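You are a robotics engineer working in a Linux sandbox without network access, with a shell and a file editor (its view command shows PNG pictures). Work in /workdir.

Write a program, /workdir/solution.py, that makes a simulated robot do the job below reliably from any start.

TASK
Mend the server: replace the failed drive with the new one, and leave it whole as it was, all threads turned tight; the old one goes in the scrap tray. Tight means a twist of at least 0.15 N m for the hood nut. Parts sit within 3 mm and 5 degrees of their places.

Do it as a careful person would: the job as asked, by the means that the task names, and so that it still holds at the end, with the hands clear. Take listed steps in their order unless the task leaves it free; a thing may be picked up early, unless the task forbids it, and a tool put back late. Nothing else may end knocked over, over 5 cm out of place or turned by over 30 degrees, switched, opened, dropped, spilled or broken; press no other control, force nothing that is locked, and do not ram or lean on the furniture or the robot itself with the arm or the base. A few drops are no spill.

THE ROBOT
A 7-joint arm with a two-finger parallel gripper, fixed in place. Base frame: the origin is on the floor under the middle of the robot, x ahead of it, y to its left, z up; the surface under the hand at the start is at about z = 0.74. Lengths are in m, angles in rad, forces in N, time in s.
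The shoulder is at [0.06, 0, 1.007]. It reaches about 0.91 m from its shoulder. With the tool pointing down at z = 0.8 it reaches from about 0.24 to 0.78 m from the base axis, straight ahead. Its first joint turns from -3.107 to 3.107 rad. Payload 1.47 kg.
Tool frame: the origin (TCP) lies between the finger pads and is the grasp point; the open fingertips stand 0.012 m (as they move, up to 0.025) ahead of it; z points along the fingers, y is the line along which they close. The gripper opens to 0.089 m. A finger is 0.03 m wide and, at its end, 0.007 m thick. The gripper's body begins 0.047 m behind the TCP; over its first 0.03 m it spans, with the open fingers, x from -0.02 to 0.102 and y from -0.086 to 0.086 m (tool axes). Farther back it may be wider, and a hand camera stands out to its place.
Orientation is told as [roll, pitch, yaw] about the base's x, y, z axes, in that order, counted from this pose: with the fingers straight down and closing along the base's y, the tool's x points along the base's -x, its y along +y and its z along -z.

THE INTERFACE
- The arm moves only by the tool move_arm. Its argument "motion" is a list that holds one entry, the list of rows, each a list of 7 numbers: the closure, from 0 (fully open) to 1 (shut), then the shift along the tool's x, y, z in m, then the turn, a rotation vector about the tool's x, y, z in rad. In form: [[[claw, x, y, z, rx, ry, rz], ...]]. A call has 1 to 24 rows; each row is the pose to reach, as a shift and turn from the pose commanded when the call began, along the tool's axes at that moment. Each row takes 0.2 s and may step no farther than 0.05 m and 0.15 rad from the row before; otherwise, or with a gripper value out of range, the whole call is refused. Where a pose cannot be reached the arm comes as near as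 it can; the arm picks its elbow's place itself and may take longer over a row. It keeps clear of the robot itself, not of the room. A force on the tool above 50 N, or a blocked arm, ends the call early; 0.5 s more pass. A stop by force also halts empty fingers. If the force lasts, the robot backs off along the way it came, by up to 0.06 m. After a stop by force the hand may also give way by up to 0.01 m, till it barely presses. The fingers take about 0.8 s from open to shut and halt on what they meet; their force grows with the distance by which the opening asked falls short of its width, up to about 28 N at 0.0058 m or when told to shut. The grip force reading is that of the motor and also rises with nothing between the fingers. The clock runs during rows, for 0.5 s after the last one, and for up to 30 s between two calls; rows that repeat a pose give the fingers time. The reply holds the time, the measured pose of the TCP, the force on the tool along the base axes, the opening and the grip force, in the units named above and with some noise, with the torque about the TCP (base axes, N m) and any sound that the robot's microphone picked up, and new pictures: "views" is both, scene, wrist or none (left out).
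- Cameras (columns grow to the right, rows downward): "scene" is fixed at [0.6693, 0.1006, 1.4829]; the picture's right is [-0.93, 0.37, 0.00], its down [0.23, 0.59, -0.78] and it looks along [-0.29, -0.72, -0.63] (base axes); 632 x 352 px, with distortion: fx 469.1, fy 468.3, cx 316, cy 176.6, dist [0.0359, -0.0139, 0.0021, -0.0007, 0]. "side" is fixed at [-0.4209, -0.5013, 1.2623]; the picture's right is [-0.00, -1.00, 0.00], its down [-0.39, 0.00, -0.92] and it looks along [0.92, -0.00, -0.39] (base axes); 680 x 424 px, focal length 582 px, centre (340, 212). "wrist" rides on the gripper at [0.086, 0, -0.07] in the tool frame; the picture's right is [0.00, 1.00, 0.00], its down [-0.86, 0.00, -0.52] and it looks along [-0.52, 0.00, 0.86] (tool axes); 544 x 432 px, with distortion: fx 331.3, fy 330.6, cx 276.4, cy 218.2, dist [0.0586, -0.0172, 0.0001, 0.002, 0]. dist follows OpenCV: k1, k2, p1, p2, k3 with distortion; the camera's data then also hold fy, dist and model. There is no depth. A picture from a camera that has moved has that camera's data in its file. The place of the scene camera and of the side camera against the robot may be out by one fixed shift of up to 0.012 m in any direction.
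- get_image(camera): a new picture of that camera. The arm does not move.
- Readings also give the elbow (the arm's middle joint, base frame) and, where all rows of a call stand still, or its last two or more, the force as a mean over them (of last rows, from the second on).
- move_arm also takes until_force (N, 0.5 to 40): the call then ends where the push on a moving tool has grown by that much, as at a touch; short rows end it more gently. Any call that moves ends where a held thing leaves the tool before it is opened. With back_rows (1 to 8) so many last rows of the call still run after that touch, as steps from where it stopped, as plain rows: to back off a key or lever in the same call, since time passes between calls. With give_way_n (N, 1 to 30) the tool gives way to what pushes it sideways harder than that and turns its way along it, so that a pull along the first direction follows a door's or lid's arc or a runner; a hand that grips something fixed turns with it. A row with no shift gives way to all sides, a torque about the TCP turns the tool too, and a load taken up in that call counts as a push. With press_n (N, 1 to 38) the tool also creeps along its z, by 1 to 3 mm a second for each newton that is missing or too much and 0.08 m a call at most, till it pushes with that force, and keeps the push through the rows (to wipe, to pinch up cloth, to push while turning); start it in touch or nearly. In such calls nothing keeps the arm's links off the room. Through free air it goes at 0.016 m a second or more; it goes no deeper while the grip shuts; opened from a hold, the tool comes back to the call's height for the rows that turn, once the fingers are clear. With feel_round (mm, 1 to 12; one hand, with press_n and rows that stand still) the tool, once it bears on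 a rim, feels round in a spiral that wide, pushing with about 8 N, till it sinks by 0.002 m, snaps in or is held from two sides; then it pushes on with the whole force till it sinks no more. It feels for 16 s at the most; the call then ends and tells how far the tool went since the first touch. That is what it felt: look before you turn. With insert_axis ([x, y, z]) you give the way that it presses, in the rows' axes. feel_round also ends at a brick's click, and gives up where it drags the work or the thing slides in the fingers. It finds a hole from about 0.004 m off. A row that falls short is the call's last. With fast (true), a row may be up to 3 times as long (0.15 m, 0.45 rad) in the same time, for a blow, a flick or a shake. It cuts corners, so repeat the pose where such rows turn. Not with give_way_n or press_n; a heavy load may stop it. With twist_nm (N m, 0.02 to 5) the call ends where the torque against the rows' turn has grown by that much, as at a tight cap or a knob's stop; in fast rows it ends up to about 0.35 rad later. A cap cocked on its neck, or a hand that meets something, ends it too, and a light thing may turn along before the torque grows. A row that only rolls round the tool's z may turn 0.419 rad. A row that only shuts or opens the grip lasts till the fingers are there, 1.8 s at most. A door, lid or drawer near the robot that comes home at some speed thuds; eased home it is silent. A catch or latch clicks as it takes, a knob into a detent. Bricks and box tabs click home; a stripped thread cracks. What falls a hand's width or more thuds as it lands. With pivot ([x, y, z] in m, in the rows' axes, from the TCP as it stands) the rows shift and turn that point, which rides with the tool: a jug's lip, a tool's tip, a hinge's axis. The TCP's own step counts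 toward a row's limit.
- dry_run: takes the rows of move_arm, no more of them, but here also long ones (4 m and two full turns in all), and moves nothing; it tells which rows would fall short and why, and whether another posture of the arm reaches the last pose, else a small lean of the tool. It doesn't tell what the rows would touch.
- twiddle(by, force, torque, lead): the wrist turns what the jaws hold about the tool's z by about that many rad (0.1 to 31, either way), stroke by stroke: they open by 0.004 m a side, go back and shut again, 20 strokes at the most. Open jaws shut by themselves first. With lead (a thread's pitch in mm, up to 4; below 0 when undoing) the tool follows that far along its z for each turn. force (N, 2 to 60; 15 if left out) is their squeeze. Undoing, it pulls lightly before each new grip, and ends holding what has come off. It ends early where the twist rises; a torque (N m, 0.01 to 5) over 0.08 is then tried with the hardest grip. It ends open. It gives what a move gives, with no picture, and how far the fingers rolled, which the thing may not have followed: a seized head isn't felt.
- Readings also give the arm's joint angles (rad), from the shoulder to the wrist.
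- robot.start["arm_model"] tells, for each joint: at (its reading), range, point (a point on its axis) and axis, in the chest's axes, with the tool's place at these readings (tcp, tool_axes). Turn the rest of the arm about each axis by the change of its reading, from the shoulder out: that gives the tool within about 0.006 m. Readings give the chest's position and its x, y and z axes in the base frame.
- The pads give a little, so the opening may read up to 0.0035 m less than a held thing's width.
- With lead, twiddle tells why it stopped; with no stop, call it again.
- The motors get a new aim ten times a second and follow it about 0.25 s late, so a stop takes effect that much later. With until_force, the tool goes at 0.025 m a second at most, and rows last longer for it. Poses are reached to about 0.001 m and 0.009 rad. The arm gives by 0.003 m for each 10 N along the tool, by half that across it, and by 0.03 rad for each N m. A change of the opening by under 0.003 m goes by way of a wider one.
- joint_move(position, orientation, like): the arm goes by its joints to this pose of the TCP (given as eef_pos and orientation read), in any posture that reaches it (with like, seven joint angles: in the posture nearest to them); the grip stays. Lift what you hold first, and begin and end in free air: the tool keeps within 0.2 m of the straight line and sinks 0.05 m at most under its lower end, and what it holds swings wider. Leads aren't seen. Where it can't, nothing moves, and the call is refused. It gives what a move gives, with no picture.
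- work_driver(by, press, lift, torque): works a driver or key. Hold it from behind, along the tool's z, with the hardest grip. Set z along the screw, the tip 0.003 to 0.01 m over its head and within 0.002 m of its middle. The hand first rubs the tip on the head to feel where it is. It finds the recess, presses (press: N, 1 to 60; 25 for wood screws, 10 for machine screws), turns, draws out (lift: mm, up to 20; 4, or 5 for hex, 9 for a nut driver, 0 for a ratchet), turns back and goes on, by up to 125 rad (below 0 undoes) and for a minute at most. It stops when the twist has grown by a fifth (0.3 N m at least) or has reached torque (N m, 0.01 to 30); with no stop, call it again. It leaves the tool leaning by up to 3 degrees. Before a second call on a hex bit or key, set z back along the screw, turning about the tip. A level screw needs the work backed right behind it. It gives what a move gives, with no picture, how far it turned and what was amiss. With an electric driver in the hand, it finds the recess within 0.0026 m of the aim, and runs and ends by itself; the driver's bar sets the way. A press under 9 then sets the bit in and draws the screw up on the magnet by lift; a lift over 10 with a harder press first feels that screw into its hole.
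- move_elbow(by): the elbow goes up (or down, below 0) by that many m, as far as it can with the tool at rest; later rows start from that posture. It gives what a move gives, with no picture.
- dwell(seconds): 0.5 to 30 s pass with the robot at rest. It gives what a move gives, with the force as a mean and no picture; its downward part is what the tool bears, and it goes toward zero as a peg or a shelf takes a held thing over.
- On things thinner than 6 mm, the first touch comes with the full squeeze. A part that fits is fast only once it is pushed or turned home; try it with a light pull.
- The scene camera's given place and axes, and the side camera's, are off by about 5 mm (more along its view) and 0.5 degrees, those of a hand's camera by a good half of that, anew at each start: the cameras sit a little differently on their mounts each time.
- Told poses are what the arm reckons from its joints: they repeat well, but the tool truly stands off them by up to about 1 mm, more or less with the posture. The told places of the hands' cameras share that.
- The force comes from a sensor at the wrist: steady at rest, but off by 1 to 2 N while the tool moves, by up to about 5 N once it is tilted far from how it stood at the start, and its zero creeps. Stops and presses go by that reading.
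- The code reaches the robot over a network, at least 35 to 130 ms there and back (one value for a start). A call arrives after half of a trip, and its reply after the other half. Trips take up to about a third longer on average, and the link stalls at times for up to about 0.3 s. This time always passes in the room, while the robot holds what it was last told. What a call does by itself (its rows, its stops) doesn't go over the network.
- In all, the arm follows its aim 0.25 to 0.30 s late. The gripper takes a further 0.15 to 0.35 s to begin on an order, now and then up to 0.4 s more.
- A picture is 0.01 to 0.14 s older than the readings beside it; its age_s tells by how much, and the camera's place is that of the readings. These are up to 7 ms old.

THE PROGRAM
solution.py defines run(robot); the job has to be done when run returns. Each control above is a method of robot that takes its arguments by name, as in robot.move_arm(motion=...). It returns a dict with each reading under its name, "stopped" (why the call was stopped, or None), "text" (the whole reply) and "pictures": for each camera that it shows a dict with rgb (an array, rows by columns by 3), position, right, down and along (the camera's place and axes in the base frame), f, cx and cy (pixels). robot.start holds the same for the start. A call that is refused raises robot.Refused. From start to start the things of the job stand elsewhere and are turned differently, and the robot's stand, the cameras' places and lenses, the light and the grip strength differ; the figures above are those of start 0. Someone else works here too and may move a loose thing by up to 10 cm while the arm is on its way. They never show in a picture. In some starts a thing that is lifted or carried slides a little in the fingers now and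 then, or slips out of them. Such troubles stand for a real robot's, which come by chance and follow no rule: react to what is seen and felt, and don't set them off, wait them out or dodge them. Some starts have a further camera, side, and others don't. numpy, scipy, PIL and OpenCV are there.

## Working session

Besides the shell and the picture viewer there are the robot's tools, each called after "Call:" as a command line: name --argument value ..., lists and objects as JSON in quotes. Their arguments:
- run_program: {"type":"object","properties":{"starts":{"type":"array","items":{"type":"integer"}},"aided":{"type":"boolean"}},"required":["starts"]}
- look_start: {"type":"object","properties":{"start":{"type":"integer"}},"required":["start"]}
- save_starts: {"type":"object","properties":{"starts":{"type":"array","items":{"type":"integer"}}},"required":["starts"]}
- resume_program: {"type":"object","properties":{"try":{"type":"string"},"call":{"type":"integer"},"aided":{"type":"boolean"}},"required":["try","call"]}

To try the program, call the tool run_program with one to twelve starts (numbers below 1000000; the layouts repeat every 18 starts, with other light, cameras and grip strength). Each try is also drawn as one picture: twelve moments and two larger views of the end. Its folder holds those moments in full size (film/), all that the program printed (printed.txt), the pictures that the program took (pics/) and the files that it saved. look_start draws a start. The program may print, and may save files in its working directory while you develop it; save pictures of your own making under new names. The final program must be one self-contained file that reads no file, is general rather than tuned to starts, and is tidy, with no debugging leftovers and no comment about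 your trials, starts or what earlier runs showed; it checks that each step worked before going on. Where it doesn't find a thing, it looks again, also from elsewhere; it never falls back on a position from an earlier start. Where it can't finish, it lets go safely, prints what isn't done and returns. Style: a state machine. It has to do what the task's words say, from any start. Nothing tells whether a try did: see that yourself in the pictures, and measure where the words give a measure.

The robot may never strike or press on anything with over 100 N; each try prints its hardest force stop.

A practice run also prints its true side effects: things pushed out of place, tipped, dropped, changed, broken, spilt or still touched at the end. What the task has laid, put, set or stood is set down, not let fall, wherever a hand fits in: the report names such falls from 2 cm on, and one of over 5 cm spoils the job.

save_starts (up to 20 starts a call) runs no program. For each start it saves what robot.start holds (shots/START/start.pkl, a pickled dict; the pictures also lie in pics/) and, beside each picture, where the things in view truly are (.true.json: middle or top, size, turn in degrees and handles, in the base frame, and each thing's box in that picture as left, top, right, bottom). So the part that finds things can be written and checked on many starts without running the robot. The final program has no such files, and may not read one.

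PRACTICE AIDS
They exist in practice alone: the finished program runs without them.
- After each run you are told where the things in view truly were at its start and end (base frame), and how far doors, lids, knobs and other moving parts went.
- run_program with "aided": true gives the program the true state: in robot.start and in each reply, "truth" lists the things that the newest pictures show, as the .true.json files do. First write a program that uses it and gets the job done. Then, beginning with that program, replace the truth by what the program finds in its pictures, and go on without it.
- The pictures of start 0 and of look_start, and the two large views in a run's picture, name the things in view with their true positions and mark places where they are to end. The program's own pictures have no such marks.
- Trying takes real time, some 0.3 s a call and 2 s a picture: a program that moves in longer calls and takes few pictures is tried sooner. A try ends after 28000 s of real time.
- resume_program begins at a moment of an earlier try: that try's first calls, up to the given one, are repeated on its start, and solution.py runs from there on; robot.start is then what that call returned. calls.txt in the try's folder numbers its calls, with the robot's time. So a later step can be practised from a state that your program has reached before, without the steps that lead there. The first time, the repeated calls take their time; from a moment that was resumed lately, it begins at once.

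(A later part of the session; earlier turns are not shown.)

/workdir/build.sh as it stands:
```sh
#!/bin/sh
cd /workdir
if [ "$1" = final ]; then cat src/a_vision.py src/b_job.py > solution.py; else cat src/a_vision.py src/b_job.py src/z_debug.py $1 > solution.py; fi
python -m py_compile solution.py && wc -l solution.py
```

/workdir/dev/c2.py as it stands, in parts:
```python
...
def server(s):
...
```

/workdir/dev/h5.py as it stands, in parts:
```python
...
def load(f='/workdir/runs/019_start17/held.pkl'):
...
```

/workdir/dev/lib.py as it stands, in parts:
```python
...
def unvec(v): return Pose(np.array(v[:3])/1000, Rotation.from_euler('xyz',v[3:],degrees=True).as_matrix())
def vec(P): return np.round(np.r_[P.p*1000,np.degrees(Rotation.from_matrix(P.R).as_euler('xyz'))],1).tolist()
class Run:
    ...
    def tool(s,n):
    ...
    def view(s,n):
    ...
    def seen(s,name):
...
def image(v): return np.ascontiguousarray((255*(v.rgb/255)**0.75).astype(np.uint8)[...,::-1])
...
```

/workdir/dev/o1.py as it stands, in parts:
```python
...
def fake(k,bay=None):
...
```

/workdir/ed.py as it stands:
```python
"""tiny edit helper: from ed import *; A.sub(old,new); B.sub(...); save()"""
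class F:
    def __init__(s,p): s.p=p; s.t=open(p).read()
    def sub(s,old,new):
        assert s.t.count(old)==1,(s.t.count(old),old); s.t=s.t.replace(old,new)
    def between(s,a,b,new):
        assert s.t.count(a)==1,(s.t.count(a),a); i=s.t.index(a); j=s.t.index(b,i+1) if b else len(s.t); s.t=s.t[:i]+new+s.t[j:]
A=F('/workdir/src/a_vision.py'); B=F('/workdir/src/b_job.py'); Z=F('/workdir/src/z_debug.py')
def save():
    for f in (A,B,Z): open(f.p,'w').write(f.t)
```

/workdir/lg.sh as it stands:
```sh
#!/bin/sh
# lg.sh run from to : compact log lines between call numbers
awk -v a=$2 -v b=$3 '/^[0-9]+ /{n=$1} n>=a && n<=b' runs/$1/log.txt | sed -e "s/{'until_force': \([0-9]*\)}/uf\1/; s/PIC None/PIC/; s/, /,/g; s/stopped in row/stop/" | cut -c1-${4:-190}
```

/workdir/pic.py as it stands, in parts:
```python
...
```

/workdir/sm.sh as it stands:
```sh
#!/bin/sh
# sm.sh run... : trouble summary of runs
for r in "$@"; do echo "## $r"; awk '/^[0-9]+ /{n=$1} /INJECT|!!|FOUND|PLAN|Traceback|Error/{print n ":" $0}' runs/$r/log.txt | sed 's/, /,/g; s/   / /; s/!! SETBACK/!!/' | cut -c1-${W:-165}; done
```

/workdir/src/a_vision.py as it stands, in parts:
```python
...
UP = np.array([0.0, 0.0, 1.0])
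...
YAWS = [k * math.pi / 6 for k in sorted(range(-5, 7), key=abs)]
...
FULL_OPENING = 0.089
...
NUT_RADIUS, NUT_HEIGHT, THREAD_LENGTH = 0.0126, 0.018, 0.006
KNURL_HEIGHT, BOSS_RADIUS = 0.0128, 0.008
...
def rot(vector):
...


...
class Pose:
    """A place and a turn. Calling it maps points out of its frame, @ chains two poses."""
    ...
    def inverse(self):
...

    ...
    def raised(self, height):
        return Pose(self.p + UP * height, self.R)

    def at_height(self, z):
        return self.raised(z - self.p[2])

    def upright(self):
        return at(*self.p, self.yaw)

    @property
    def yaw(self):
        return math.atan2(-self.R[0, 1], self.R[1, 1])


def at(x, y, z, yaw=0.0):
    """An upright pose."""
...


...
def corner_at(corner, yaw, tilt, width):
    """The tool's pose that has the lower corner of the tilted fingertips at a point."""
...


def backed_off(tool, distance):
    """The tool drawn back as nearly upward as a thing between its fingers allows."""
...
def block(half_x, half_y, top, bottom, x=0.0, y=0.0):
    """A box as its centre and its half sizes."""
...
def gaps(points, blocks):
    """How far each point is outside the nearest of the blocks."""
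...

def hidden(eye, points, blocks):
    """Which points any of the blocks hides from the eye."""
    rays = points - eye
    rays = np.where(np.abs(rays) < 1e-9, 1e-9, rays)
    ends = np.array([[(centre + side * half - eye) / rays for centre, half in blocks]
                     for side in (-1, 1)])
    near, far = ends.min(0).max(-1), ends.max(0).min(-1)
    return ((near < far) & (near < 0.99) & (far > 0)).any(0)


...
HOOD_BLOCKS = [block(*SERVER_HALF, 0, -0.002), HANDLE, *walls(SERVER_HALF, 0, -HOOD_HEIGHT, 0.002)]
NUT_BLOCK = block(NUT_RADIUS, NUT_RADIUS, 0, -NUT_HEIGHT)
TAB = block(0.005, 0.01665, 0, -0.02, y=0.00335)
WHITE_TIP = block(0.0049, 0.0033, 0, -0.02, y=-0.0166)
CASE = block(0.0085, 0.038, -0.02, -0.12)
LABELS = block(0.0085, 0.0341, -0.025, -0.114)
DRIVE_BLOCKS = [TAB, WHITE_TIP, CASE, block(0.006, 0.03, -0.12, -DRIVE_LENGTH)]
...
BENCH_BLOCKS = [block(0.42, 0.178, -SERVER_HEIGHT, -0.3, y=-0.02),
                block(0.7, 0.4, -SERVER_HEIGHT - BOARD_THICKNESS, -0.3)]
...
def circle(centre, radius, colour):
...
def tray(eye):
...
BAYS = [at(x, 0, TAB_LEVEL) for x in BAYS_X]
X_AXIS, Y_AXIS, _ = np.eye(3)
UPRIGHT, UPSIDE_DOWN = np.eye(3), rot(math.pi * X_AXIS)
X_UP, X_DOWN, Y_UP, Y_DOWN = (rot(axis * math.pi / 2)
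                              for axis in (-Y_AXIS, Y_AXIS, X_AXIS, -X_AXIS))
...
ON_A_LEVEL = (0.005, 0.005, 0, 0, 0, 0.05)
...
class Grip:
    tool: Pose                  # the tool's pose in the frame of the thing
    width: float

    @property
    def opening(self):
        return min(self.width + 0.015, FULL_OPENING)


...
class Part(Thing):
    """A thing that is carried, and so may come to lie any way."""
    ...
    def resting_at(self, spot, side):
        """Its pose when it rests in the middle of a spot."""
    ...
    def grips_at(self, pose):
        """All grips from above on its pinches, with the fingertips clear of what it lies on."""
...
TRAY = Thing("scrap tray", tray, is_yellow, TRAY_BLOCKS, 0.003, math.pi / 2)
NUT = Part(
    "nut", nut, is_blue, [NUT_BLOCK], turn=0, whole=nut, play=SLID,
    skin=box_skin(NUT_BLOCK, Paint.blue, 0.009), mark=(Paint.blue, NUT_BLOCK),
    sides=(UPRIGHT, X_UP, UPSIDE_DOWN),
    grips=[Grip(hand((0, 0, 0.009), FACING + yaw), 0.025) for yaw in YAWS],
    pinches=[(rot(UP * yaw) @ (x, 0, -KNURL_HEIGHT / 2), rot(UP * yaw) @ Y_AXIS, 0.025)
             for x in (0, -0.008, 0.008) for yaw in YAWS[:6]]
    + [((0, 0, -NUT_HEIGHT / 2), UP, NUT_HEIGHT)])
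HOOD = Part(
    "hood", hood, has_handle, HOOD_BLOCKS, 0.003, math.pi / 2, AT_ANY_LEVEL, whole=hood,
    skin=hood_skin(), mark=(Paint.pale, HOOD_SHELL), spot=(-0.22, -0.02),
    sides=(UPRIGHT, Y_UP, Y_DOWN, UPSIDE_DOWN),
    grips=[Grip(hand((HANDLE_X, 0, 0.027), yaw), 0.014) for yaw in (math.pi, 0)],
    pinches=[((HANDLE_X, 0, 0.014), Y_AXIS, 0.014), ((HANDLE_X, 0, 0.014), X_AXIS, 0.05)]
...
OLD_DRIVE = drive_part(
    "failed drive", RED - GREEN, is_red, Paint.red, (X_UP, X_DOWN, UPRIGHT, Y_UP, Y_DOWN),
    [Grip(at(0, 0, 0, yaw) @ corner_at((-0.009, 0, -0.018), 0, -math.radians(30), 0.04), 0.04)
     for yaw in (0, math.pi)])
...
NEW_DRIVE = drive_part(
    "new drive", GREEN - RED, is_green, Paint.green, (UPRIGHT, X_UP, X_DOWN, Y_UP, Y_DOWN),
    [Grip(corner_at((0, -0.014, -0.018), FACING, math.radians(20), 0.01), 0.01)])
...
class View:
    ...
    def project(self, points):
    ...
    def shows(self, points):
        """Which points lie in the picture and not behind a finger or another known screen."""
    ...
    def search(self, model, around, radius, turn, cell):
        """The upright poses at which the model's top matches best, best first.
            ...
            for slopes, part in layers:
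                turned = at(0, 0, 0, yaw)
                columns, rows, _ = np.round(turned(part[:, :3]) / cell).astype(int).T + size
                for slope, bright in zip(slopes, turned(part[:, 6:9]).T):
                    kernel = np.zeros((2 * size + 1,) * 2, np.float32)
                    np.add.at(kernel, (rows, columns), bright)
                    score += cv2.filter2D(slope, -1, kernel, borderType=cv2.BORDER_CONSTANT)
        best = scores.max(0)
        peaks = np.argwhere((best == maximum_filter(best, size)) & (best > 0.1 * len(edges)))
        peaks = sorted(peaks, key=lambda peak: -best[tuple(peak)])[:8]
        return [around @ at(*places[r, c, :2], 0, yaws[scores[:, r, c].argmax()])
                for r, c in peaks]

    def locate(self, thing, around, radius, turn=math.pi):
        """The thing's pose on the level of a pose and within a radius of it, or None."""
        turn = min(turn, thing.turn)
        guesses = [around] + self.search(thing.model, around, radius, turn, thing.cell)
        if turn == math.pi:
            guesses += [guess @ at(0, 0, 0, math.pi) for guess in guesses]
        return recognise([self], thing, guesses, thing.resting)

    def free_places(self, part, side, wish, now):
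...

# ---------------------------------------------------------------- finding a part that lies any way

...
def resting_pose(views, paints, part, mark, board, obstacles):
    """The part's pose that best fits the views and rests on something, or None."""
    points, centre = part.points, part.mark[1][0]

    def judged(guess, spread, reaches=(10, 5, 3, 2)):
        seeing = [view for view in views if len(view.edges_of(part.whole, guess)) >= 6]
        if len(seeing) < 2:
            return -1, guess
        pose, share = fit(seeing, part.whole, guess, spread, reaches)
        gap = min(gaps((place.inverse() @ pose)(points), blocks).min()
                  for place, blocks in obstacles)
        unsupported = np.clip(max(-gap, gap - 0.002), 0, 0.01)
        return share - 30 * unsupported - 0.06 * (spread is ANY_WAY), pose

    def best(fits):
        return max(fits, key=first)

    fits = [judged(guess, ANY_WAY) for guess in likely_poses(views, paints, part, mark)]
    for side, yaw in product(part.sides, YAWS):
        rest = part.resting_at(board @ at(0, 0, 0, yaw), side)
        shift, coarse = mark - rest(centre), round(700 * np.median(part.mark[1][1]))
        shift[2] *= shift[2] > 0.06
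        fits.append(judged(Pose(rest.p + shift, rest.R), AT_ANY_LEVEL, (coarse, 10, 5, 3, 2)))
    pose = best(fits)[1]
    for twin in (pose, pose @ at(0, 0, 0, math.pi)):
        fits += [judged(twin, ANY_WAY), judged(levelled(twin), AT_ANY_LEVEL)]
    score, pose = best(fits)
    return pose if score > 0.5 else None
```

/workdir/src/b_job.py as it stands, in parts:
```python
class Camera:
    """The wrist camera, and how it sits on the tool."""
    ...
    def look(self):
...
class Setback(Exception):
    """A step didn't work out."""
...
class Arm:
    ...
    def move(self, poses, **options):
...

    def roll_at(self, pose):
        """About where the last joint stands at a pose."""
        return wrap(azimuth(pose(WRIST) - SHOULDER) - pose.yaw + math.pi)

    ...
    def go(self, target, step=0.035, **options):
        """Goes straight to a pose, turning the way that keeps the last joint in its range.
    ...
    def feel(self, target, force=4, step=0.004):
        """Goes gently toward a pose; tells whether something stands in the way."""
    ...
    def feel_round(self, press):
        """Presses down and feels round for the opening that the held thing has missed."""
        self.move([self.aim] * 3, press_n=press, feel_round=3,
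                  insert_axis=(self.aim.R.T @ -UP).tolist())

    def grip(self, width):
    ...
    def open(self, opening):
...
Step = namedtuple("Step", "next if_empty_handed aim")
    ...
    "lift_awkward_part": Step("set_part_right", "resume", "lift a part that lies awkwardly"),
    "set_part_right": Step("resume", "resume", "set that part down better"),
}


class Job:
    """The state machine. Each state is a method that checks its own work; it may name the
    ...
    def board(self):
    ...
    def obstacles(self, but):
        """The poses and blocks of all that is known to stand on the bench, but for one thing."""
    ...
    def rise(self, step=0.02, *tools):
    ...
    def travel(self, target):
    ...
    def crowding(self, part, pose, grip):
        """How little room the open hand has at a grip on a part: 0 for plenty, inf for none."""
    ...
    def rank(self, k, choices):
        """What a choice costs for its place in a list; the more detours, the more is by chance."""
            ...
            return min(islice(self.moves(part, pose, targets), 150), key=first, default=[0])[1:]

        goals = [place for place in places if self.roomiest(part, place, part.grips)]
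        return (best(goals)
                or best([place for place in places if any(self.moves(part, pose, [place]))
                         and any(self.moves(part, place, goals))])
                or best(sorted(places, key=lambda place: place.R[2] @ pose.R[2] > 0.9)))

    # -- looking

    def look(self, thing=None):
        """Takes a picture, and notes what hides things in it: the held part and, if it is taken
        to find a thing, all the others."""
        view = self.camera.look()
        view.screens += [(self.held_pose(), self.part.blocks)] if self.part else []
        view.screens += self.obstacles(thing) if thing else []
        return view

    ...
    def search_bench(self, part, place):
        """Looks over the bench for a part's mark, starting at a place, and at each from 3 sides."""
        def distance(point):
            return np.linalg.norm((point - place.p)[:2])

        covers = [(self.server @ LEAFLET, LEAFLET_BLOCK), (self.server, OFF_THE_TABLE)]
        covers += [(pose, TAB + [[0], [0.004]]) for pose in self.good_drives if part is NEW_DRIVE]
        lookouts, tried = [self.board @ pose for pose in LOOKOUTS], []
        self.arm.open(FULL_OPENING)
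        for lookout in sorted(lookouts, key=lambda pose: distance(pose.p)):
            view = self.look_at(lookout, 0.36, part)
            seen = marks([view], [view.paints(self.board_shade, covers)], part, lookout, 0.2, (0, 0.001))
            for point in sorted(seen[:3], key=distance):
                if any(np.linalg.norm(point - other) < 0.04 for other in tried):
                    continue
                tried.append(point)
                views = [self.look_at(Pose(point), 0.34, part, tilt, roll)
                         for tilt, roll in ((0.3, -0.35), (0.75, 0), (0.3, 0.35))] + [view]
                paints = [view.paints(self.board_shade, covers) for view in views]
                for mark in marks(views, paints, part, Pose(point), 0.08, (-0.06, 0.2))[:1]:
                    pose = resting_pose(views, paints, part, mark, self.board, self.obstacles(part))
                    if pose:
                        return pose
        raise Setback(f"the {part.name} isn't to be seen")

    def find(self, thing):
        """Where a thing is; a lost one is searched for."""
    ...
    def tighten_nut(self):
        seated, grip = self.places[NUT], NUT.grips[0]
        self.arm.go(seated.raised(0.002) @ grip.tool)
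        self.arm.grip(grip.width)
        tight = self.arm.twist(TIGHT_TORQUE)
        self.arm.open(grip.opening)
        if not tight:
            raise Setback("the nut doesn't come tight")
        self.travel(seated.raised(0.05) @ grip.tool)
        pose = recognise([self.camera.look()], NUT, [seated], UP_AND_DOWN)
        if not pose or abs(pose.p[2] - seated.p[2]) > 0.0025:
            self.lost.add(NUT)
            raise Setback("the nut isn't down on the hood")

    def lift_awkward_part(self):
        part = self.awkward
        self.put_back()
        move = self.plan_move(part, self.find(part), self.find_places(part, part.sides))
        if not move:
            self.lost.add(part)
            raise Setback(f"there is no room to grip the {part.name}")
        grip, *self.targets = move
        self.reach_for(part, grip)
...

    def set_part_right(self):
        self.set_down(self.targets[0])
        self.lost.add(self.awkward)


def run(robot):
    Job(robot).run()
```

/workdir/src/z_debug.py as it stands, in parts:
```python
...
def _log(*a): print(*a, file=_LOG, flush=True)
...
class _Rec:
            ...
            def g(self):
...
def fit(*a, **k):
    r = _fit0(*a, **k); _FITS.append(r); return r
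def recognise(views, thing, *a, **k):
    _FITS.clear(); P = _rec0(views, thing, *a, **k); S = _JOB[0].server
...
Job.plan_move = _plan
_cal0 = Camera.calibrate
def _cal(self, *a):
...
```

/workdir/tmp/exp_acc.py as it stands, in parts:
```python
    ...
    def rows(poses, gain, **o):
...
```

```bash
cd /workdir; cp -r src tmp/src_v6; cat > tmp/e1.py <<'EOF'
from ed import *
A.sub('''        peaks = np.argwhere((best == maximum_filter(best, size)) & (best > 0.1 * len(edges)))
''','''        inside = np.abs(places[..., :2]).max(-1) < radius + cell
        peaks = np.argwhere((best == maximum_filter(best, size)) & (best > 0.1 * len(edges)) & inside)
''')
A.sub('''        return recognise([self], thing, guesses, thing.resting)
''','''        return recognise(self, thing, guesses, thing.resting, radius)
''')
A.between('def recognise(','# ---------------------------------------------------------------- finding a part','''def recognise(view, thing, guesses, spread, radius=1.0):
    """The thing's pose that fits best near any of the guesses, or None if it isn't there.

    Of two that fit about as well, it is the one nearer to the first guess.
    """
    fits = [fit([view], thing.model, guess, spread) for guess in guesses]
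    fits = [(share - 0.1 * np.linalg.norm(pose.p - guesses[0].p) / radius, pose)
            for pose, share in fits if share > 0.6 and thing.check(view, pose)]
    return max(fits, key=first)[1] if fits else None


''')
B.sub('recognise([self.camera.look()], NUT','recognise(self.camera.look(), NUT')
A.sub('''WHITE_TIP = block(''','''TAB_COVER = TAB + [[0], [0.004]]
WHITE_TIP = block(''')
B.sub('(pose, TAB + [[0], [0.004]]) for','(pose, TAB_COVER) for')
B.sub('''        view.screens += self.obstacles(thing) if thing else []
''','''        if thing:
            view.screens += self.obstacles(thing) + [(pose, [TAB_COVER]) for pose in self.good_drives]
''')
A.sub('''NUT_BLOCK = block(NUT_RADIUS, NUT_RADIUS, 0, -NUT_HEIGHT)
''','''NUT_BLOCK = block(NUT_RADIUS, NUT_RADIUS, 0, -NUT_HEIGHT)
NUT_BLOCKS = [block(0.007, 0.007, -KNURL_HEIGHT, -NUT_HEIGHT),
              *(block(x, y, 0, -KNURL_HEIGHT)
                for x, y in ((NUT_RADIUS, 0.004), (0.0093, 0.0093), (0.004, NUT_RADIUS)))]
''')
A.sub('is_blue, [NUT_BLOCK], turn=0','is_blue, NUT_BLOCKS, turn=0')
A.between('''    pinches=[(rot(UP * yaw) @ (x, 0, -KNURL''','HOOD = Part(','''    pinches=[(rot(UP * yaw) @ (x, 0, z), rot(UP * yaw) @ axis, width)
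             for x, z, axis, width in ((0, -0.006, Y_AXIS, 0.025), (0, -0.009, UP, NUT_HEIGHT),
                                       (0.008, -0.006, Y_AXIS, 0.025), (0.009, -0.009, UP, NUT_HEIGHT),
                                       (0, 0.003, Y_AXIS, 0.025), (0, -0.016, Y_AXIS, 0.025))
             for yaw in (YAWS if x else YAWS[:6] if axis is Y_AXIS else [0])])
''')
save()
EOF
PYTHONPATH=. python tmp/e1.py; grep -n "recognise" src/z_debug.py | head -3
cat > dev/mc.py <<'EOF'
exec(open('/workdir/dev/o2.py').read().split("\nif __name__")[0])
part=eval(sys.argv[1]); N=int(sys.argv[2]); g=np.random.default_rng(1); bad=[]; n=0; t0=time.time()
def clear(j,P): return min(gaps((pl.inverse()@P.raised(0.003))(part.points),b).min() for pl,b in j.obstacles(part))
J=[fake(k,BAYS[2]) for k in range(18)]
while n<N:
    k=g.integers(18); j=J[k]; side=part.sides[g.integers(min(3,len(part.sides)))]
    if part is not NUT: j.places[HOOD]=HOOD.resting_at(j.board@at(*HOOD.spot,0),UPRIGHT); j.places[NUT]=NUT.resting_at(j.board@at(*NUT.spot,0),UPRIGHT)
    if part in (OLD_DRIVE,NEW_DRIVE): side=(X_UP,X_DOWN)[g.integers(2)]
    if part is NUT: side=side@rot(UP*g.uniform(0,6.3))
    xy=(np.array([0.15,-0.07]) if part is not HOOD else np.array([-0.2,-0.02]))+g.normal(size=2)*0.06
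    if xy[1]<-0.19: continue
    P=part.resting_at(j.board@at(*xy,0,g.uniform(-3.14,3.14)),side); c=clear(j,P)
    if c<0.0005: continue
    side_gap=min(gaps((pl.inverse()@P.raised(0.003))(part.points),[x for x in b if not any(x is y for y in BENCH_BLOCKS)]).min() for pl,b in j.obstacles(part))
    if side_gap>float(sys.argv[3]): continue
    n+=1
    if not any(j.crowding(part,P,x)<math.inf for x in part.grips+part.grips_at(P)):
        bad.append((k,*np.round(xy*1000).astype(int).tolist(),round(math.degrees(math.acos(np.clip(P.R[2,2],-1,1)))),round(side_gap*1000), *(['drag' if j.plan_drag(part,P) else 'NO'] if hasattr(j,'plan_drag') else [])))
print(len(bad),'of',N,'%.0fs'%(time.time()-t0),*bad[:30])
EOF
python dev/mc.py NUT 150 0.006
```

```text
35:_rec0 = recognise; _fit0 = fit; _FITS = []; _JOB = []
38:def recognise(views, thing, *a, **k):
64 of 150 58s (np.int64(1), 101, -26, 180, 6) (np.int64(2), -13, -67, 90, 4) (np.int64(6), 217, -123, 90, 2) (np.int64(17), 218, -42, 180, 1) (np.int64(10), 100, -24, 0, 4) (np.int64(12), 137, 35, 0, 4) (np.int64(17), 142, -23, 90, 5) (np.int64(16), -8, -27, 90, 2) (np.int64(3), 142, 32, 90, 2) (np.int64(15), 137, 12, 0, 5) (np.int64(5), 216, -2, 0, 3) (np.int64(15), 98, -21, 0, 3) (np.int64(3), 305, 24, 0, 2) (np.int64(8), 201, -13, 180, 2) (np.int64(14), 140, 3, 0, 2) (np.int64(13), 138, -4, 180, 4) (np.int64(4), 137, 3, 0, 4) (np.int64(1), 215, -17, 90, 5) (np.int64(3), 140, -5, 180, 2) (np.int64(13), 199, 7, 90, 5) (np.int64(17), 214, -34, 90, 5) (np.int64(14), 212, -73, 90, 4) (np.int64(14), 214, -89, 90, 4) (np.int64(11), 219, -19, 0, 1) (np.int64(16), 96, -8, 180, 1) (np.int64(1), 203, 46, 90, 1) (np.int64(6), 216, -48, 180, 3) (np.int64(17), 100, 5, 180, 5) (np.int64(15), 140, 80, 0, 2) (np.int64(2), 141, -12, 180, 2)
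```

```bash
cd /workdir; cat > tmp/e1.py <<'EOF'
from ed import *
A.between('''    pinches=[(rot(UP * yaw) @ (x, 0, z)''','HOOD = Part(','''    pinches=[(rot(UP * yaw) @ (x, 0, -KNURL_HEIGHT / 2), rot(UP * yaw) @ Y_AXIS, 0.025)
             for x in (0, -0.008, 0.008) for yaw in YAWS[:6]]
    + [((0, 0, -NUT_HEIGHT / 2), UP, NUT_HEIGHT)])
''')
A.sub('''        return min(self.width + 0.015, FULL_OPENING)
''','''        return min(self.width + 0.015, FULL_OPENING) if self.width else 0
''')
A.sub('''    width: float

''','''    width: float                # 0 for a touch with the shut fingers

''')
A.sub('''def hidden(eye, points, blocks):''','''def clearance(points, obstacles):
    """How far the points stay outside all of the obstacles, each a pose and its blocks."""
    return min(gaps(pose.inverse()(points), blocks).min() for pose, blocks in obstacles)


def hidden(eye, points, blocks):''')
A.sub('''        gap = min(gaps((place.inverse() @ pose)(points), blocks).min()
                  for place, blocks in obstacles)
''','''        gap = clearance(pose(part.points), obstacles)
''')
A.sub('''    points, centre = part.points, part.mark[1][0]

''','''    centre, half = part.mark[1]

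''')
A.sub('round(700 * np.median(part.mark[1][1]))','round(700 * np.median(half))')
B.sub('''    # -- looking
''','''    def plan_drag(self, part, pose):
        """Where to set the shut fingers on a part, and the shift that draws it into the open."""
        points, obstacles = pose(part.points), self.obstacles(part)
        top = points[points[:, 2] > points[:, 2].max() - 0.002].mean(0) + 0.002 * UP
        touches = [Grip(pose.inverse() @ corner_at(top, self.server.yaw + yaw, tilt, 0), 0)
                   for tilt, yaw in product((0, 0.4, 0.8, 1.05, -0.4), YAWS)]
        ways = [[Pose(t * self.server.R @ rot(UP * yaw) @ X_AXIS) for t in (0, 0.02, 0.035, 0.05)]
                for yaw in YAWS]

        def worth(way):
            return sum(clearance(step(points) + 0.03 * UP, obstacles) for step in way) \\
                - 0.1 * np.linalg.norm(way[-1](top) - self.board((*part.spot, 0)))

        for way in sorted(ways, key=worth, reverse=True):
            if min(clearance(step(points), obstacles) for step in way[1:]) > -0.002:
                costs = [max(self.crowding(part, step @ pose, touch) for step in way)
                         + self.rank(k, touches) for k, touch in enumerate(touches)]
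                if min(costs) < math.inf:
                    return pose @ touches[np.argmin(costs)].tool, way[-1]

    # -- looking
''')
save()
EOF
PYTHONPATH=. python tmp/e1.py; sed -i 's/bad.append((k,/bad.append((int(k),/' dev/mc.py; sed -i "s/\*bad\[:30\])/sum(b[-1]=='NO' for b in bad),'undraggable',*[b[:-1] for b in bad if b[-1]=='NO'][:24])/" dev/mc.py; python dev/mc.py NUT 100 0.006 & python dev/mc.py OLD_DRIVE 60 0.01; wait
```

```text
7 of 60 10s 1 undraggable (3, 117, 125, 90, 2)
44 of 100 71s 13 undraggable (2, -13, -67, 90, 4) (12, 137, 35, 0, 4) (16, -8, -27, 90, 2) (3, 142, 32, 90, 2) (15, 137, 12, 0, 5) (15, 98, -21, 0, 3) (14, 140, 3, 0, 2) (16, 96, -8, 180, 1) (1, 203, 46, 90, 1) (17, 100, 5, 180, 5) (15, 140, 80, 0, 2) (0, 99, 43, 180, 4) (1, 137, 8, 180, 5)
```

```bash
cd /workdir; ls runs/011_start7 | head; for r in 011_start7:25:27 013_start100:32:34 015_start18:148:150 021_start47:37:39 021_start49:34:36 033_start52:34:36 033_start54:33:35; do IFS=: read a b c <<< "$r"; echo $a; grep -o "server \[.*\] miss" runs/$a/log.txt | tail -1;  ./lg.sh $a $b $c 150 | grep -v "^=="| cut -c1-150; done
```

```text
calls.txt
film
film.png
log.txt
pics
printed.txt
rec.pkl
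solution.py
011_start7
server [441.3, -370.9, 890.2, 0.0, 0.0, -135.0] miss
25 move 2  222.5 [0.3992,-0.4128,0.9295] [-0.005,-0.003,-1.295] F [-0.2,0.34,-0.19] w 0.0253 J7 -2.744 
26 move 4  224.0 [0.3993,-0.4128,0.955] [-0.005,-0.003,-1.295] F [-0.1,0.2,-0.1] w 0.0253 J7 -2.742 
27 move 21  227.6 [0.4165,-0.2154,0.9897] [0.0,0.276,-2.878] F [0.6,0.5,0.1] w 0.0 J7 -1.045 heard: thud; stop 15: the held thing left the tool; the c
!! SETBACK park_nut nothing of the right width is in the fingers
013_start100
server [476.7, -405.4, 889.4, 0.0, 0.0, -134.9] miss
32 move 5  236.2 [0.4608,-0.1222,1.0115] [0.004,0.449,2.358] F [-0.4,-0.5,0.1] w 0.0252 J [-0.9,-0.6,0.7,0.4] 
33 PIC
34 move 5  237.9 [0.515,-0.1751,0.954] [-0.002,-0.002,2.36] F [0.3,0.1,0.1] w 0.0 J [-1.1,0.1,0.7,0.5] heard: thud,thud
!! SETBACK park_nut nothing of the right width is in the fingers
015_start18
server [405.7, -476.3, 889.7, 0.0, 0.0, -134.8] miss
148 move 2  413.9 [0.2212,-0.5054,0.775] [0.004,0.0,-0.426] F [-0.58,0.15,-0.12] w 0.0253 J [-1.1,0.5,-0.1,2.2] 
149 move 13  417.1 [0.2216,-0.5054,0.9549] [0.004,0.0,-0.426] F [-0.5,0.4,-0.3] w 0.0253 J [-1.1,0.2,-0.2,2.3] 
150 move 21  420.8 [0.3175,-0.5139,0.9775] [0.004,0.002,1.464] F [-0.4,0.5,-0.3] w 0.0 J [-1.2,0.4,0.1,0.6] heard: thud; stop 15: the held thing left 
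!! SETBACK start_nut nothing of the right width is in the fingers
021_start47
server [511.8, -441.2, 890.2, 0.0, 0.0, -134.9] miss
37 PIC
   held nut 0.88 [150.6,-99.3,56.5,-0.0,0.2,-59.7] slip [0.1,-0.0,-1.6,-0.0,0.0,0.0]
38 move 2  244.5 [0.3345,-0.4763,0.957] [-0.004,0.0,1.316] F [0.1,0.1,0.1] w 0.0252 J [-0.7,0.3,-0.4,0.7] 
39 move 6 uf10 251.0 [0.335,-0.4765,0.8172] [-0.002,-0.002,1.309] F [-0.1,0.1,0.2] w 0.0 J [-0.7,0.5,-0.4,0.6] 
!! SETBACK park_nut the part isn't in the fingers
021_start49
server [477.3, -406.2, 890.3, 0.0, 0.0, -135.1] miss
34 move 3  235.2 [0.4342,-0.4489,0.9577] [0.003,-0.007,-1.316] F [0.0,-0.4,-0.2] w 0.0252 J [-0.9,0.4,0.0,-2.7] 
35 move 24  240.8 [0.3163,-0.4418,0.9575] [0.0,-0.002,1.731] F [0.0,-0.2,0.0] w 0.0252 J [-0.7,0.2,-0.4,0.3] 
36 move 4  242.2 [0.3006,-0.4411,0.957] [-0.002,-0.003,1.311] F [0.1,-0.4,0.1] w 0.0 J [-0.7,0.1,-0.4,0.7] heard: thud
!! SETBACK park_nut the part isn't in the fingers
033_start52
server [406.1, -335.1, 889.6, 0.0, 0.0, -135.0] miss
34 move 5  233.4 [0.3637,-0.3772,0.939] [-0.002,0.0,-1.487] F [0.1,0.2,-0.9] w 0.0252 J [-0.6,0.1,-0.3,-2.6] 
35 move 3  234.7 [0.3638,-0.3771,0.9557] [-0.002,0.0,-1.487] F [0.2,0.0,-0.6] w 0.0252 J [-0.6,0.1,-0.3,-2.6] 
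36 move 24  240.7 [0.2398,-0.3714,0.9566] [-0.003,0.003,1.592] F [0.0,-0.1,-0.7] w 0.0 J [-0.8,-0.2,-0.3,0.5] heard: thud; stop 24: the held thing lef
!! SETBACK park_nut the part isn't in the fingers
033_start54
server [406.0, -476.6, 889.6, 0.0, 0.0, -135.0] miss
33 move 5  232.8 [0.3638,-0.5195,0.9391] [-0.002,0.003,-1.491] F [0.4,0.3,-0.3] w 0.0252 J [-1.1,0.5,0.0,-2.7] 
34 move 3  234.0 [0.3638,-0.519,0.9565] [-0.002,0.006,-1.489] F [0.1,0.2,-0.2] w 0.0252 J [-1.1,0.5,0.0,-2.7] 
35 move 24  239.6 [0.2405,-0.5123,0.9568] [-0.003,0.002,1.59] F [0.2,0.0,0.0] w 0.0 J [-0.8,0.3,-0.5,0.2] heard: thud
!! SETBACK park_nut the part isn't in the fingers
```

```bash
cd /workdir; cat > tmp/e1.py <<'EOF'
from ed import *
B.sub('''    "set_part_right": Step("resume", "resume", "set that part down better"),
''','''    "set_part_right": Step("resume", "resume", "set that part down better"),
    "drag_awkward_part": Step("resume", "resume", "draw that part into the open"),
''')
B.sub('''        if not move:
            self.lost.add(part)
            raise Setback(f"there is no room to grip the {part.name}")
''','''        if not move:
            return "drag_awkward_part"
''')
B.sub('''        self.lost.add(self.awkward)

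''','''        self.lost.add(self.awkward)

    def drag_awkward_part(self):
        part = self.awkward
        drag = self.plan_drag(part, self.find(part))
        self.lost.add(part)
        if not drag:
            raise Setback(f"there is no room to get at the {part.name}")
        touch, shift = drag
        self.rise()
        self.arm.open(0.0)
        self.travel(backed_off(touch, 0.04))
        if not self.arm.feel(touch.raised(-0.01), step=0.003):
            raise Setback(f"the {part.name} isn't under the fingers")
        self.arm.go(shift @ self.arm.aim, 0.004, press_n=5, insert_axis=self.arm.downward)
        self.rise()

''')
B.sub('''        self.move([self.aim] * 3, press_n=press, feel_round=3,
                  insert_axis=(self.aim.R.T @ -UP).tolist())
''','''        self.move([self.aim] * 3, press_n=press, feel_round=3, insert_axis=self.downward)
''') if 0 else None
A.sub('''        self.move([self.aim] * 3, press_n=press, feel_round=3,
                  insert_axis=(self.aim.R.T @ -UP).tolist())
''','''        self.move([self.aim] * 3, press_n=press, feel_round=3, insert_axis=self.downward)
''') if '3, press_n=press' in A.t else B.sub('''        self.move([self.aim] * 3, press_n=press, feel_round=3,
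                  insert_axis=(self.aim.R.T @ -UP).tolist())
''','''        self.move([self.aim] * 3, press_n=press, feel_round=3, insert_axis=self.downward)
''')
F_=A if 'def roll_at' in A.t else B
F_.sub('''    def roll_at(self, pose):''','''    @property
    def downward(self):
        """The way down in the axes of the rows."""
        return (self.aim.R.T @ -UP).tolist()

    def roll_at(self, pose):''')
Z.sub('''_cal0 = Camera.calibrate''','''_drag0 = Job.plan_drag
def _drag(self, part, pose):
    m = _drag0(self, part, pose); S = self.server
    _log('   PLAN drag', m and ('yaw %d tilt %d' % (math.degrees((S.inverse() @ m[0]).yaw), math.degrees(math.asin(-(S.inverse() @ m[0]).R[2, 0]))), np.round(S.R.T @ m[1].p * 1000).tolist()))
    return m
Job.plan_drag = _drag
_cal0 = Camera.calibrate''')
save()
EOF
PYTHONPATH=. python tmp/e1.py; ./build.sh
```

```text
1781 solution.py
```

Call:
run_program --starts '[50,52]' --aided true

```text
start 50: the program ran to its end; ended at 749 s after 237 calls; force stops 0; side effects: none; picture: runs/034_start50/film.png
truly, at the start (base frame, m): server hood middle [0.406, -0.406, 0.879], turned -135.0 degrees; drive middle [0.314, -0.554, 0.81], turned -135.0 degrees; hood nut middle [0.363, -0.448, 0.899], turned -135.0 degrees; scrap tray top [0.151, -0.561, 0.752], turned -45.0 degrees; server middle [0.406, -0.406, 0.825], turned -135.0 degrees
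truly, at the end (base frame, m): server hood middle [0.405, -0.406, 0.879], turned -135.0 degrees; drive middle [0.407, -0.404, 0.822], turned -135.0 degrees; hood nut middle [0.363, -0.448, 0.899], turned 96.0 degrees; failed drive middle [0.145, -0.574, 0.76], turned 70.0 degrees; scrap tray top [0.151, -0.562, 0.752], turned -45.0 degrees; server middle [0.406, -0.406, 0.825], turned -135.0 degrees; brown work board middle [0.392, -0.392, 0.761], turned -135.0 degrees; leaflet middle [0.595, -0.641, 0.873], turned -141.0 degrees; scrap tray middle [0.151, -0.562, 0.762], turned -45.0 degrees
Trying to fetch the nut: the nut isn't where it should be
Job done.

start 52: the program ran to its end; ended at 776 s after 247 calls; force stops 0; side effects: none; picture: runs/034_start52/film.png
truly, at the start (base frame, m): server hood middle [0.406, -0.335, 0.879], turned -135.0 degrees; drive middle [0.314, -0.484, 0.81], turned -135.0 degrees; hood nut middle [0.363, -0.378, 0.899], turned -135.0 degrees; scrap tray top [0.151, -0.491, 0.752], turned -45.0 degrees; server middle [0.406, -0.335, 0.825], turned -135.0 degrees; brown work board middle [0.392, -0.321, 0.761], turned -135.0 degrees
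truly, at the end (base frame, m): server hood middle [0.406, -0.335, 0.879], turned -135.0 degrees; drive middle [0.407, -0.334, 0.822], turned -135.0 degrees; hood nut middle [0.363, -0.377, 0.899], turned -162.0 degrees; failed drive middle [0.153, -0.493, 0.76], turned 133.0 degrees; scrap tray top [0.151, -0.491, 0.752], turned -45.0 degrees; server middle [0.406, -0.335, 0.825], turned -135.0 degrees; brown work board middle [0.392, -0.321, 0.761], turned -135.0 degrees; scrap tray middle [0.151, -0.491, 0.762], turned -45.0 degrees; leaflet middle [0.617, -0.563, 0.873], turned -145.0 degrees
Trying to fetch the hood: the part isn't in the fingers
Trying to fetch the hood: the part isn't in the fingers
Job done.
```

```bash
cd /workdir; ./sm.sh 034_start50 034_start52; awk '/== fetch_nut/{c++} c>=2' runs/034_start50/log.txt | sed -e "s/{'until_force': \([0-9]*\)}/uf\1/; s/PIC None/PIC/; s/, /,/g; s/stopped in row/stop/" | tail -32 | cut -c1-260
```

```text
## 034_start50
186:!! fetch_nut the nut isn't where it should be
200: FOUND nut 0.90 tilt 0 yaw 60 [171,-44,-131] ('err',[0,1,1],'true tilt',0)
## 034_start52
153:!! fetch_hood the part isn't in the fingers
165: FOUND hood 1.00 tilt 0 yaw 0 [-219,-18,-110] ('err',[0,1,1],'true tilt',0)
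178:!! fetch_hood the part isn't in the fingers
189: FOUND hood 1.00 tilt 0 yaw -1 [-220,-17,-110] ('err',[0,0,1],'true tilt',0)
== start_nut
214 move 0 {'by': 0.3} 562.1 [0.2536,-0.4954,0.9561] [0.0,-0.002,2.875] F [0.2,-0.3,0.6] w 0.0245 J [1.4,-0.3,-2.5,-0.8] 
215 move 5  563.8 [0.3624,-0.4477,0.9882] [0.0,0.001,2.356] F [0.2,-0.4,0.1] w 0.0245 J [1.6,-0.3,-2.5,-0.1] 
216 PIC
   held nut 0.94 [60.2,-0.7,90.1,0.1,-0.2,28.9] slip [-0.1,-0.3,-0.3,0.0,-0.2,-1.2]
217 PIC
   see stud 1.00 [59.6,-0.2,12.8,0.0,0.0,0.0] other 0.00
218 move 11 uf4 567.1 [0.3635,-0.4473,0.9394] [0.002,0.001,2.358] F [0.3,-0.3,0.4] w 0.0245 J [1.6,-0.3,-2.5,-0.1] 
219 move 3 uf4 568.3 [0.3632,-0.4472,0.9341] [0.0,0.001,2.358] F [0.0,-0.3,0.4] w 0.0245 J [1.6,-0.3,-2.5,-0.1] 
220 move 2 uf4 569.4 [0.363,-0.4475,0.9312] [0.002,0.001,2.358] F [-0.1,-0.4,0.1] w 0.0245 J [1.6,-0.3,-2.5,-0.0] 
221 move 9 uf4 571.3 [0.3638,-0.4485,0.9232] [-0.002,-0.003,2.358] F [0.8,-0.7,0.8] w 0.0245 J [1.6,-0.3,-2.5,-0.0] stop 6: FORCE
222 move 5 uf4 572.7 [0.3638,-0.4485,0.9232] [0.0,-0.002,2.358] F [0.3,-1.2,0.8] w 0.0245 J [1.6,-0.3,-2.5,-0.0] stop 4: FORCE
223 PIC
   held nut 0.90 [59.7,0.8,25.0,-0.1,-0.1,29.0] slip [-0.2,-0.3,-0.3,0.0,-0.2,-1.2]
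== run_nut_down
224 twid 0 {'by': 31,'lead': 1,'force': 20,'torque': 0.2} 638.4 [0.3635,-0.448,0.9199] [0.004,-0.002,-0.441] F [0.16,-0.26,0.35] w 0.0374 J [1.3,-0.4,-2.2,2.9] fingers rolled: 18.5; strokes: 7
225 move 2  639.5 [0.3631,-0.4473,0.9186] [0.004,-0.002,-0.441] F [0.1,-0.5,0.7] w 0.0374 J [1.3,-0.4,-2.2,2.9] 
226 twid 0 {'by': 31,'lead': 1,'force': 20,'torque': 0.2} 701.5 [0.3629,-0.4478,0.9162] [-0.009,-0.007,-0.277] F [0.29,-0.09,0.32] w 0.0374 J [1.3,-0.4,-2.2,2.7] fingers rolled: 15.533; strokes: 6
227 move 2  702.5 [0.3641,-0.4462,0.9185] [0.002,0.0,-0.277] F [0.4,-0.4,0.5] w 0.0374 J [1.3,-0.4,-2.2,2.7] 
228 twid 0 {'by': 31,'lead': 1,'force': 20,'torque': 0.2} 737.2 [0.3634,-0.448,0.9177] [-0.007,0.0,3.031] F [0.34,-0.32,0.56] w 0.0374 J [1.1,-0.9,-1.7,-0.3] fingers rolled: 3.595; strokes: 4; stopped: the twist at the wrist rose to the torque asked for
== tighten_nut
229 move 6  739.1 [0.3633,-0.4472,0.918] [0.0,0.002,2.349] F [0.2,-0.3,0.8] w 0.0374 J [1.1,-0.8,-1.8,0.3] 
230 move 2  740.5 [0.363,-0.4475,0.9181] [0.0,0.002,2.349] F [0.01,-0.62,0.76] w 0.0252 J [1.1,-0.8,-1.8,0.3] 
231 move 24 {'twist_nm': 0.3} 742.1 [0.363,-0.4475,0.9181] [0.0,0.002,2.299] F [-0.2,-0.9,0.6] w 0.0252 J [1.1,-0.8,-1.8,0.4] stop 3: the torque grew by the amount asked; the commanded pose is now the measured one
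232 move 2  743.8 [0.3631,-0.4475,0.9181] [0.0,0.002,2.299] F [-0.04,-0.21,0.68] w 0.0403 J [1.1,-0.8,-1.8,0.4] 
233 move 3  745.0 [0.3628,-0.4474,0.9563] [0.0,0.002,2.299] F [0.1,-0.2,0.7] w 0.0403 J [1.1,-0.7,-1.7,0.4] 
234 move 0 {'by': 0.3} 746.6 [0.3629,-0.4475,0.9564] [0.0,0.0,2.299] F [0.2,-0.5,0.8] w 0.0403 J [1.5,-0.3,-2.4,0.0] 
235 move 2  747.7 [0.3634,-0.4475,0.9663] [0.0,0.0,2.355] F [-0.1,0.0,0.5] w 0.0403 J [1.5,-0.3,-2.4,-0.0] 
236 PIC
   see nut 0.88 [59.6,0.1,18.5,0.0,0.0,0.0] other 0.00
== withdraw
237 move 4  749.3 [0.3629,-0.447,1.037] [0.0,0.002,2.355] F [0.0,-0.4,0.2] w 0.0403 J [1.5,-0.3,-2.4,-0.1] 
```

```bash
cd /workdir; awk '/== scrap_old/{c=1} /== fetch_new/{c=0} c' runs/034_start50/log.txt | sed -e "s/{'until_force': \([0-9]*\)}/uf\1/; s/PIC None/PIC/; s/, /,/g; s/stopped in row/stop/" | cut -c1-170
```

```text
== scrap_old_drive
83 move 22  336.1 [0.2608,-0.4295,1.0612] [-0.002,0.831,2.358] F [0.5,-1.0,-3.3] w 0.04 J [-0.7,-0.5,-0.4,-0.7] 
84 PIC
   see scrap tray 0.67 [340.2,-68.7,-114.0,0.0,0.0,0.2] other 0.00
85 move 8  338.8 [0.0685,-0.5503,1.0618] [0.009,0.835,2.358] F [0.5,-0.9,-3.7] w 0.04 J [-0.4,-0.3,-1.2,-1.3] 
86 PIC
   held failed drive 0.83 [340.9,-126.6,162.7,1.3,78.2,-88.8] slip [0.3,0.1,-0.3,-0.2,0.4,-0.1]
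87 move 0 {'by': 0.3} 340.2 [0.0689,-0.5502,1.0616] [0.007,0.835,2.36] F [0.9,-1.1,-3.5] w 0.04 J [-0.5,-0.3,-1.2,-1.4] 
88 move 2  341.2 [0.0692,-0.5502,1.0601] [-0.003,0.834,2.351] F [0.5,-1.1,-3.5] w 0.04 J [-0.5,-0.3,-1.2,-1.4] 
89 move 8 uf10 351.1 [0.0698,-0.55,0.8339] [-0.004,0.833,2.352] F [1.0,-1.1,-3.6] w 0.04 J [0.4,-0.7,-2.0,-1.9] 
90 move 7 uf4 353.2 [0.0693,-0.5505,0.8071] [-0.002,0.84,2.354] F [0.7,-0.8,-1.6] w 0.04 J [0.4,-0.8,-2.0,-1.9] 
91 move 10 uf4 355.7 [0.0687,-0.5501,0.796] [0.002,0.845,2.358] F [0.6,-1.1,-0.5] w 0.04 J [0.4,-0.8,-2.0,-2.0] stop 9: FORCE
92 move 4 uf4 356.9 [0.0692,-0.5505,0.7962] [0.003,0.84,2.358] F [0.6,-1.1,-1.1] w 0.04 J [0.4,-0.8,-2.0,-2.0] stop 3: FORCE
93 PIC
   held failed drive 0.75 [340.5,-126.4,-104.8,170.2,89.6,80.2] slip [2.2,0.1,-0.3,0.0,12.2,-0.1]
94 move 6 uf4 358.9 [0.0691,-0.5505,0.7962] [0.002,0.836,2.358] F [1.5,-1.9,-1.6] w 0.04 J [0.4,-0.8,-2.0,-2.0] stop 3: FORCE
95 move 2 uf4 360.2 [0.0692,-0.5505,0.7962] [0.011,0.831,2.364] F [0.8,-1.4,-0.9] w 0.04 J [0.4,-0.8,-2.0,-2.0] stop 2: FORCE
96 move 2  361.7 [0.0696,-0.5503,0.7961] [0.009,0.831,2.364] F [1.05,-0.9,-1.21] w 0.0547 J [0.4,-0.8,-2.0,-2.0] 
97 move 9  364.2 [0.0694,-0.5508,0.9558] [0.01,0.829,2.363] F [1.0,-1.0,-1.6] w 0.0544 J [0.1,-0.3,-1.7,-1.7] 
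98 move 0 {'by': 0.3} 365.3 [0.0693,-0.5502,0.9552] [0.01,0.831,2.363] F [0.6,-1.1,-1.4] w 0.0544 J [0.2,-0.2,-1.8,-1.7] 
99 move 4  366.8 [0.0648,-0.5454,1.0188] [-0.002,0.454,2.353] F [0.8,-0.7,-0.7] w 0.0544 J [0.3,-0.1,-1.9,-1.1] 
100 PIC
```

```bash
cd /workdir; python pic.py 2 1 034s50:84 034s50:100; grep -h "see scrap tray" runs/03[1-4]*/log.txt runs/023*/log.txt | awk '{print $4}' | sort | uniq -c | tr '\n' ';'; grep -A3 "^100 PIC" runs/034_start50/log.txt | cut -c1-150
```

```text
      1 0.67;      1 0.79;      1 0.84;      1 0.90;      1 0.93;      1 0.95;      4 0.99;     48 1.00;100 PIC None
== fetch_new_drive
101 move 2  368.6 [0.0649, -0.5454, 1.0187] [-0.002, 0.454, 2.353] F [0.48, -0.65, -0.82] w 0.0245 J [0.3, -0.1, -1.9, -1.1] 
102 move 0 {'by': 0.3} 369.6 [0.0649, -0.5454, 1.0187] [-0.002, 0.454, 2.353] F [0.7, -0.5, -0.8] w 0.0245 J [0.3, -0.1, -1.9, -1.1] 
```

View /workdir/tmp/a.png

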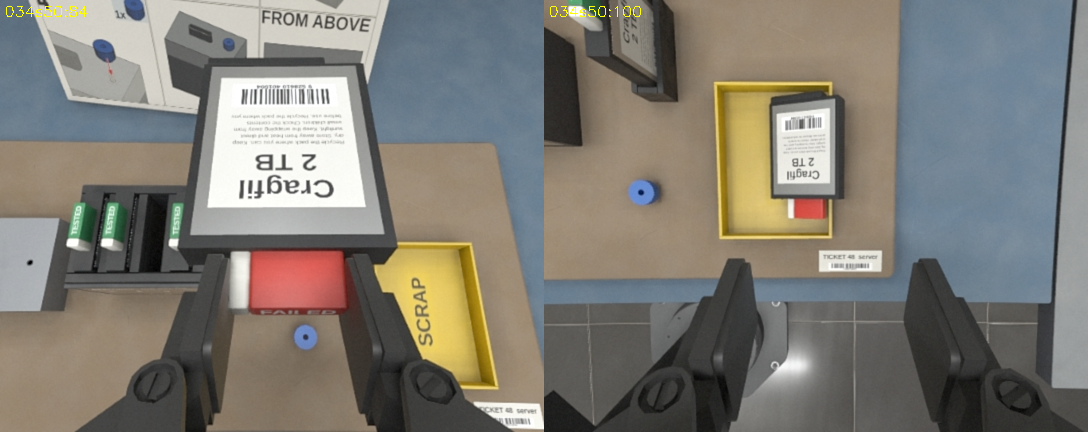

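```bash
cd /workdir; grep "see scrap" runs/034_start50/log.txt runs/033_start50/log.txt runs/034_start52/log.txt | cut -c1-120; cat > dev/t1.py <<'EOF'
exec(open('/workdir/dev/o1.py').read().split("if __name__")[0])
r=Run('034s50'); j=fake(50%18,BAYS[2]); j.server=r.server; S=r.server; v=r.view(84); T=r.seen('scrap tray')
held=unvec(eval(re.findall(r'held failed drive \S+ (\[.*?\])',r.log)[0])); H=r.tool(86).inverse()@S@held
print(vec(S.inverse()@T))
e=tray(T.inverse()(v.camera.p)); P=T(e[:,:3]); print(len(e),v.shows(P).mean())
v.screens+=[(v.tool@H,DRIVE_BLOCKS)]; print(v.shows(P).mean()); v.screens+=j.obstacles(TRAY); sh=v.shows(P); print(sh.mean(), fit([v],tray,T,ON_A_LEVEL)[1])
im=image(v)
for q,s in zip(v.project(P),sh): cv2.circle(im,tuple(q.round().astype(int).tolist()),1,(0,255,0) if s else (0,0,255),-1)
F=S@at(0.3402,-0.0687,-0.114); P=F(e[:,:3])
for q,s in zip(v.project(P),v.shows(P)): cv2.circle(im,tuple(q.round().astype(int).tolist()),1,(255,0,0) if s else (255,0,255),-1)
cv2.imwrite('tmp/a.png',cv2.resize(im[180:,250:],None,fx=2,fy=2))
EOF
python dev/t1.py
```

```text
runs/034_start50/log.txt:   see scrap tray 1.00 [289.4, -69.4, -114.0, 0.0, 0.0, 0.0] other 0.10
runs/034_start50/log.txt:   see scrap tray 0.67 [340.2, -68.7, -114.0, 0.0, 0.0, 0.2] other 0.00
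runs/033_start50/log.txt:   see scrap tray 1.00 [289.3, -69.2, -114.0, 0.0, 0.0, -0.0] other 0.65
runs/034_start52/log.txt:   see scrap tray 1.00 [290.1, -70.0, -114.0, 0.0, 0.0, -0.1] other 0.54
runs/034_start52/log.txt:   see scrap tray 1.00 [290.6, -70.4, -114.0, 0.0, 0.0, -0.1] other 0.00
[289.4, -69.4, -114.0, 0.0, 0.0, 0.0]
272 0.3786764705882353
0.27941176470588236
0.27941176470588236 0.0
```

View /workdir/tmp/a.png

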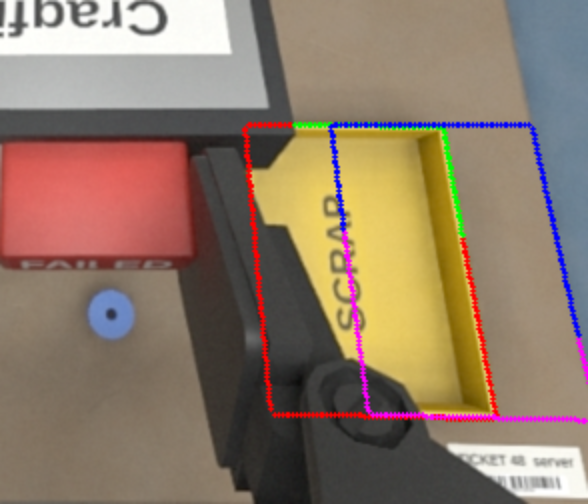

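```bash
cd /workdir; cat > dev/t2.py <<'EOF'
import pickle,glob,re
for d in sorted(glob.glob('runs/*')):
    try: R=pickle.load(open(d+'/rec.pkl','rb')); log=open(d+'/log.txt').read()
    except Exception: continue
    T=[(i,t) for i,x in enumerate(R) for t in x[2].get('truth',[]) if t['name']=='hood nut']
    tw=[(i,x[2].get('fingers rolled')) for i,x in enumerate(R) if x[0]=='twiddle' and x[1]['by']>0]
    if not T or not tw or T[-1][0]<tw[-1][0]: continue
    pre=[t for i,t in T if i<tw[0][0]][-1]
    print(d[5:], 'pre',pre['yaw'],'end',T[-1][1]['yaw'],T[-1][1]['centre'][2],'rolled %.1f'%sum(r for _,r in tw), 'moved' if re.search("nut isn't where|nut has moved",log) else '')
EOF
python dev/t2.py | tail -40
```

```text
011_start1 pre -150.0 end -176.0 0.899 rolled 38.0 
011_start2 pre -135.0 end -160.0 0.899 rolled 37.9 
018_start15 pre -136.0 end -163.0 0.899 rolled 37.9 
018_start16 pre -136.0 end -161.0 0.899 rolled 37.8 
018_start18 pre -124.0 end -151.0 0.899 rolled 37.9 
020_start36 pre 167.0 end 147.0 0.899 rolled 37.9 
020_start37 pre 102.0 end 76.0 0.899 rolled 37.9 
020_start38 pre -135.0 end -167.0 0.899 rolled 38.3 
020_start39 pre -64.0 end -93.0 0.899 rolled 37.9 
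020_start42 pre -137.0 end -158.0 0.899 rolled 37.8 
021_start46 pre -169.0 end 156.0 0.899 rolled 38.3 
021_start49 pre 145.0 end 114.0 0.899 rolled 37.9 
034_start50 pre 121.0 end 96.0 0.899 rolled 37.6 moved
034_start52 pre -134.0 end -162.0 0.899 rolled 37.8 
```

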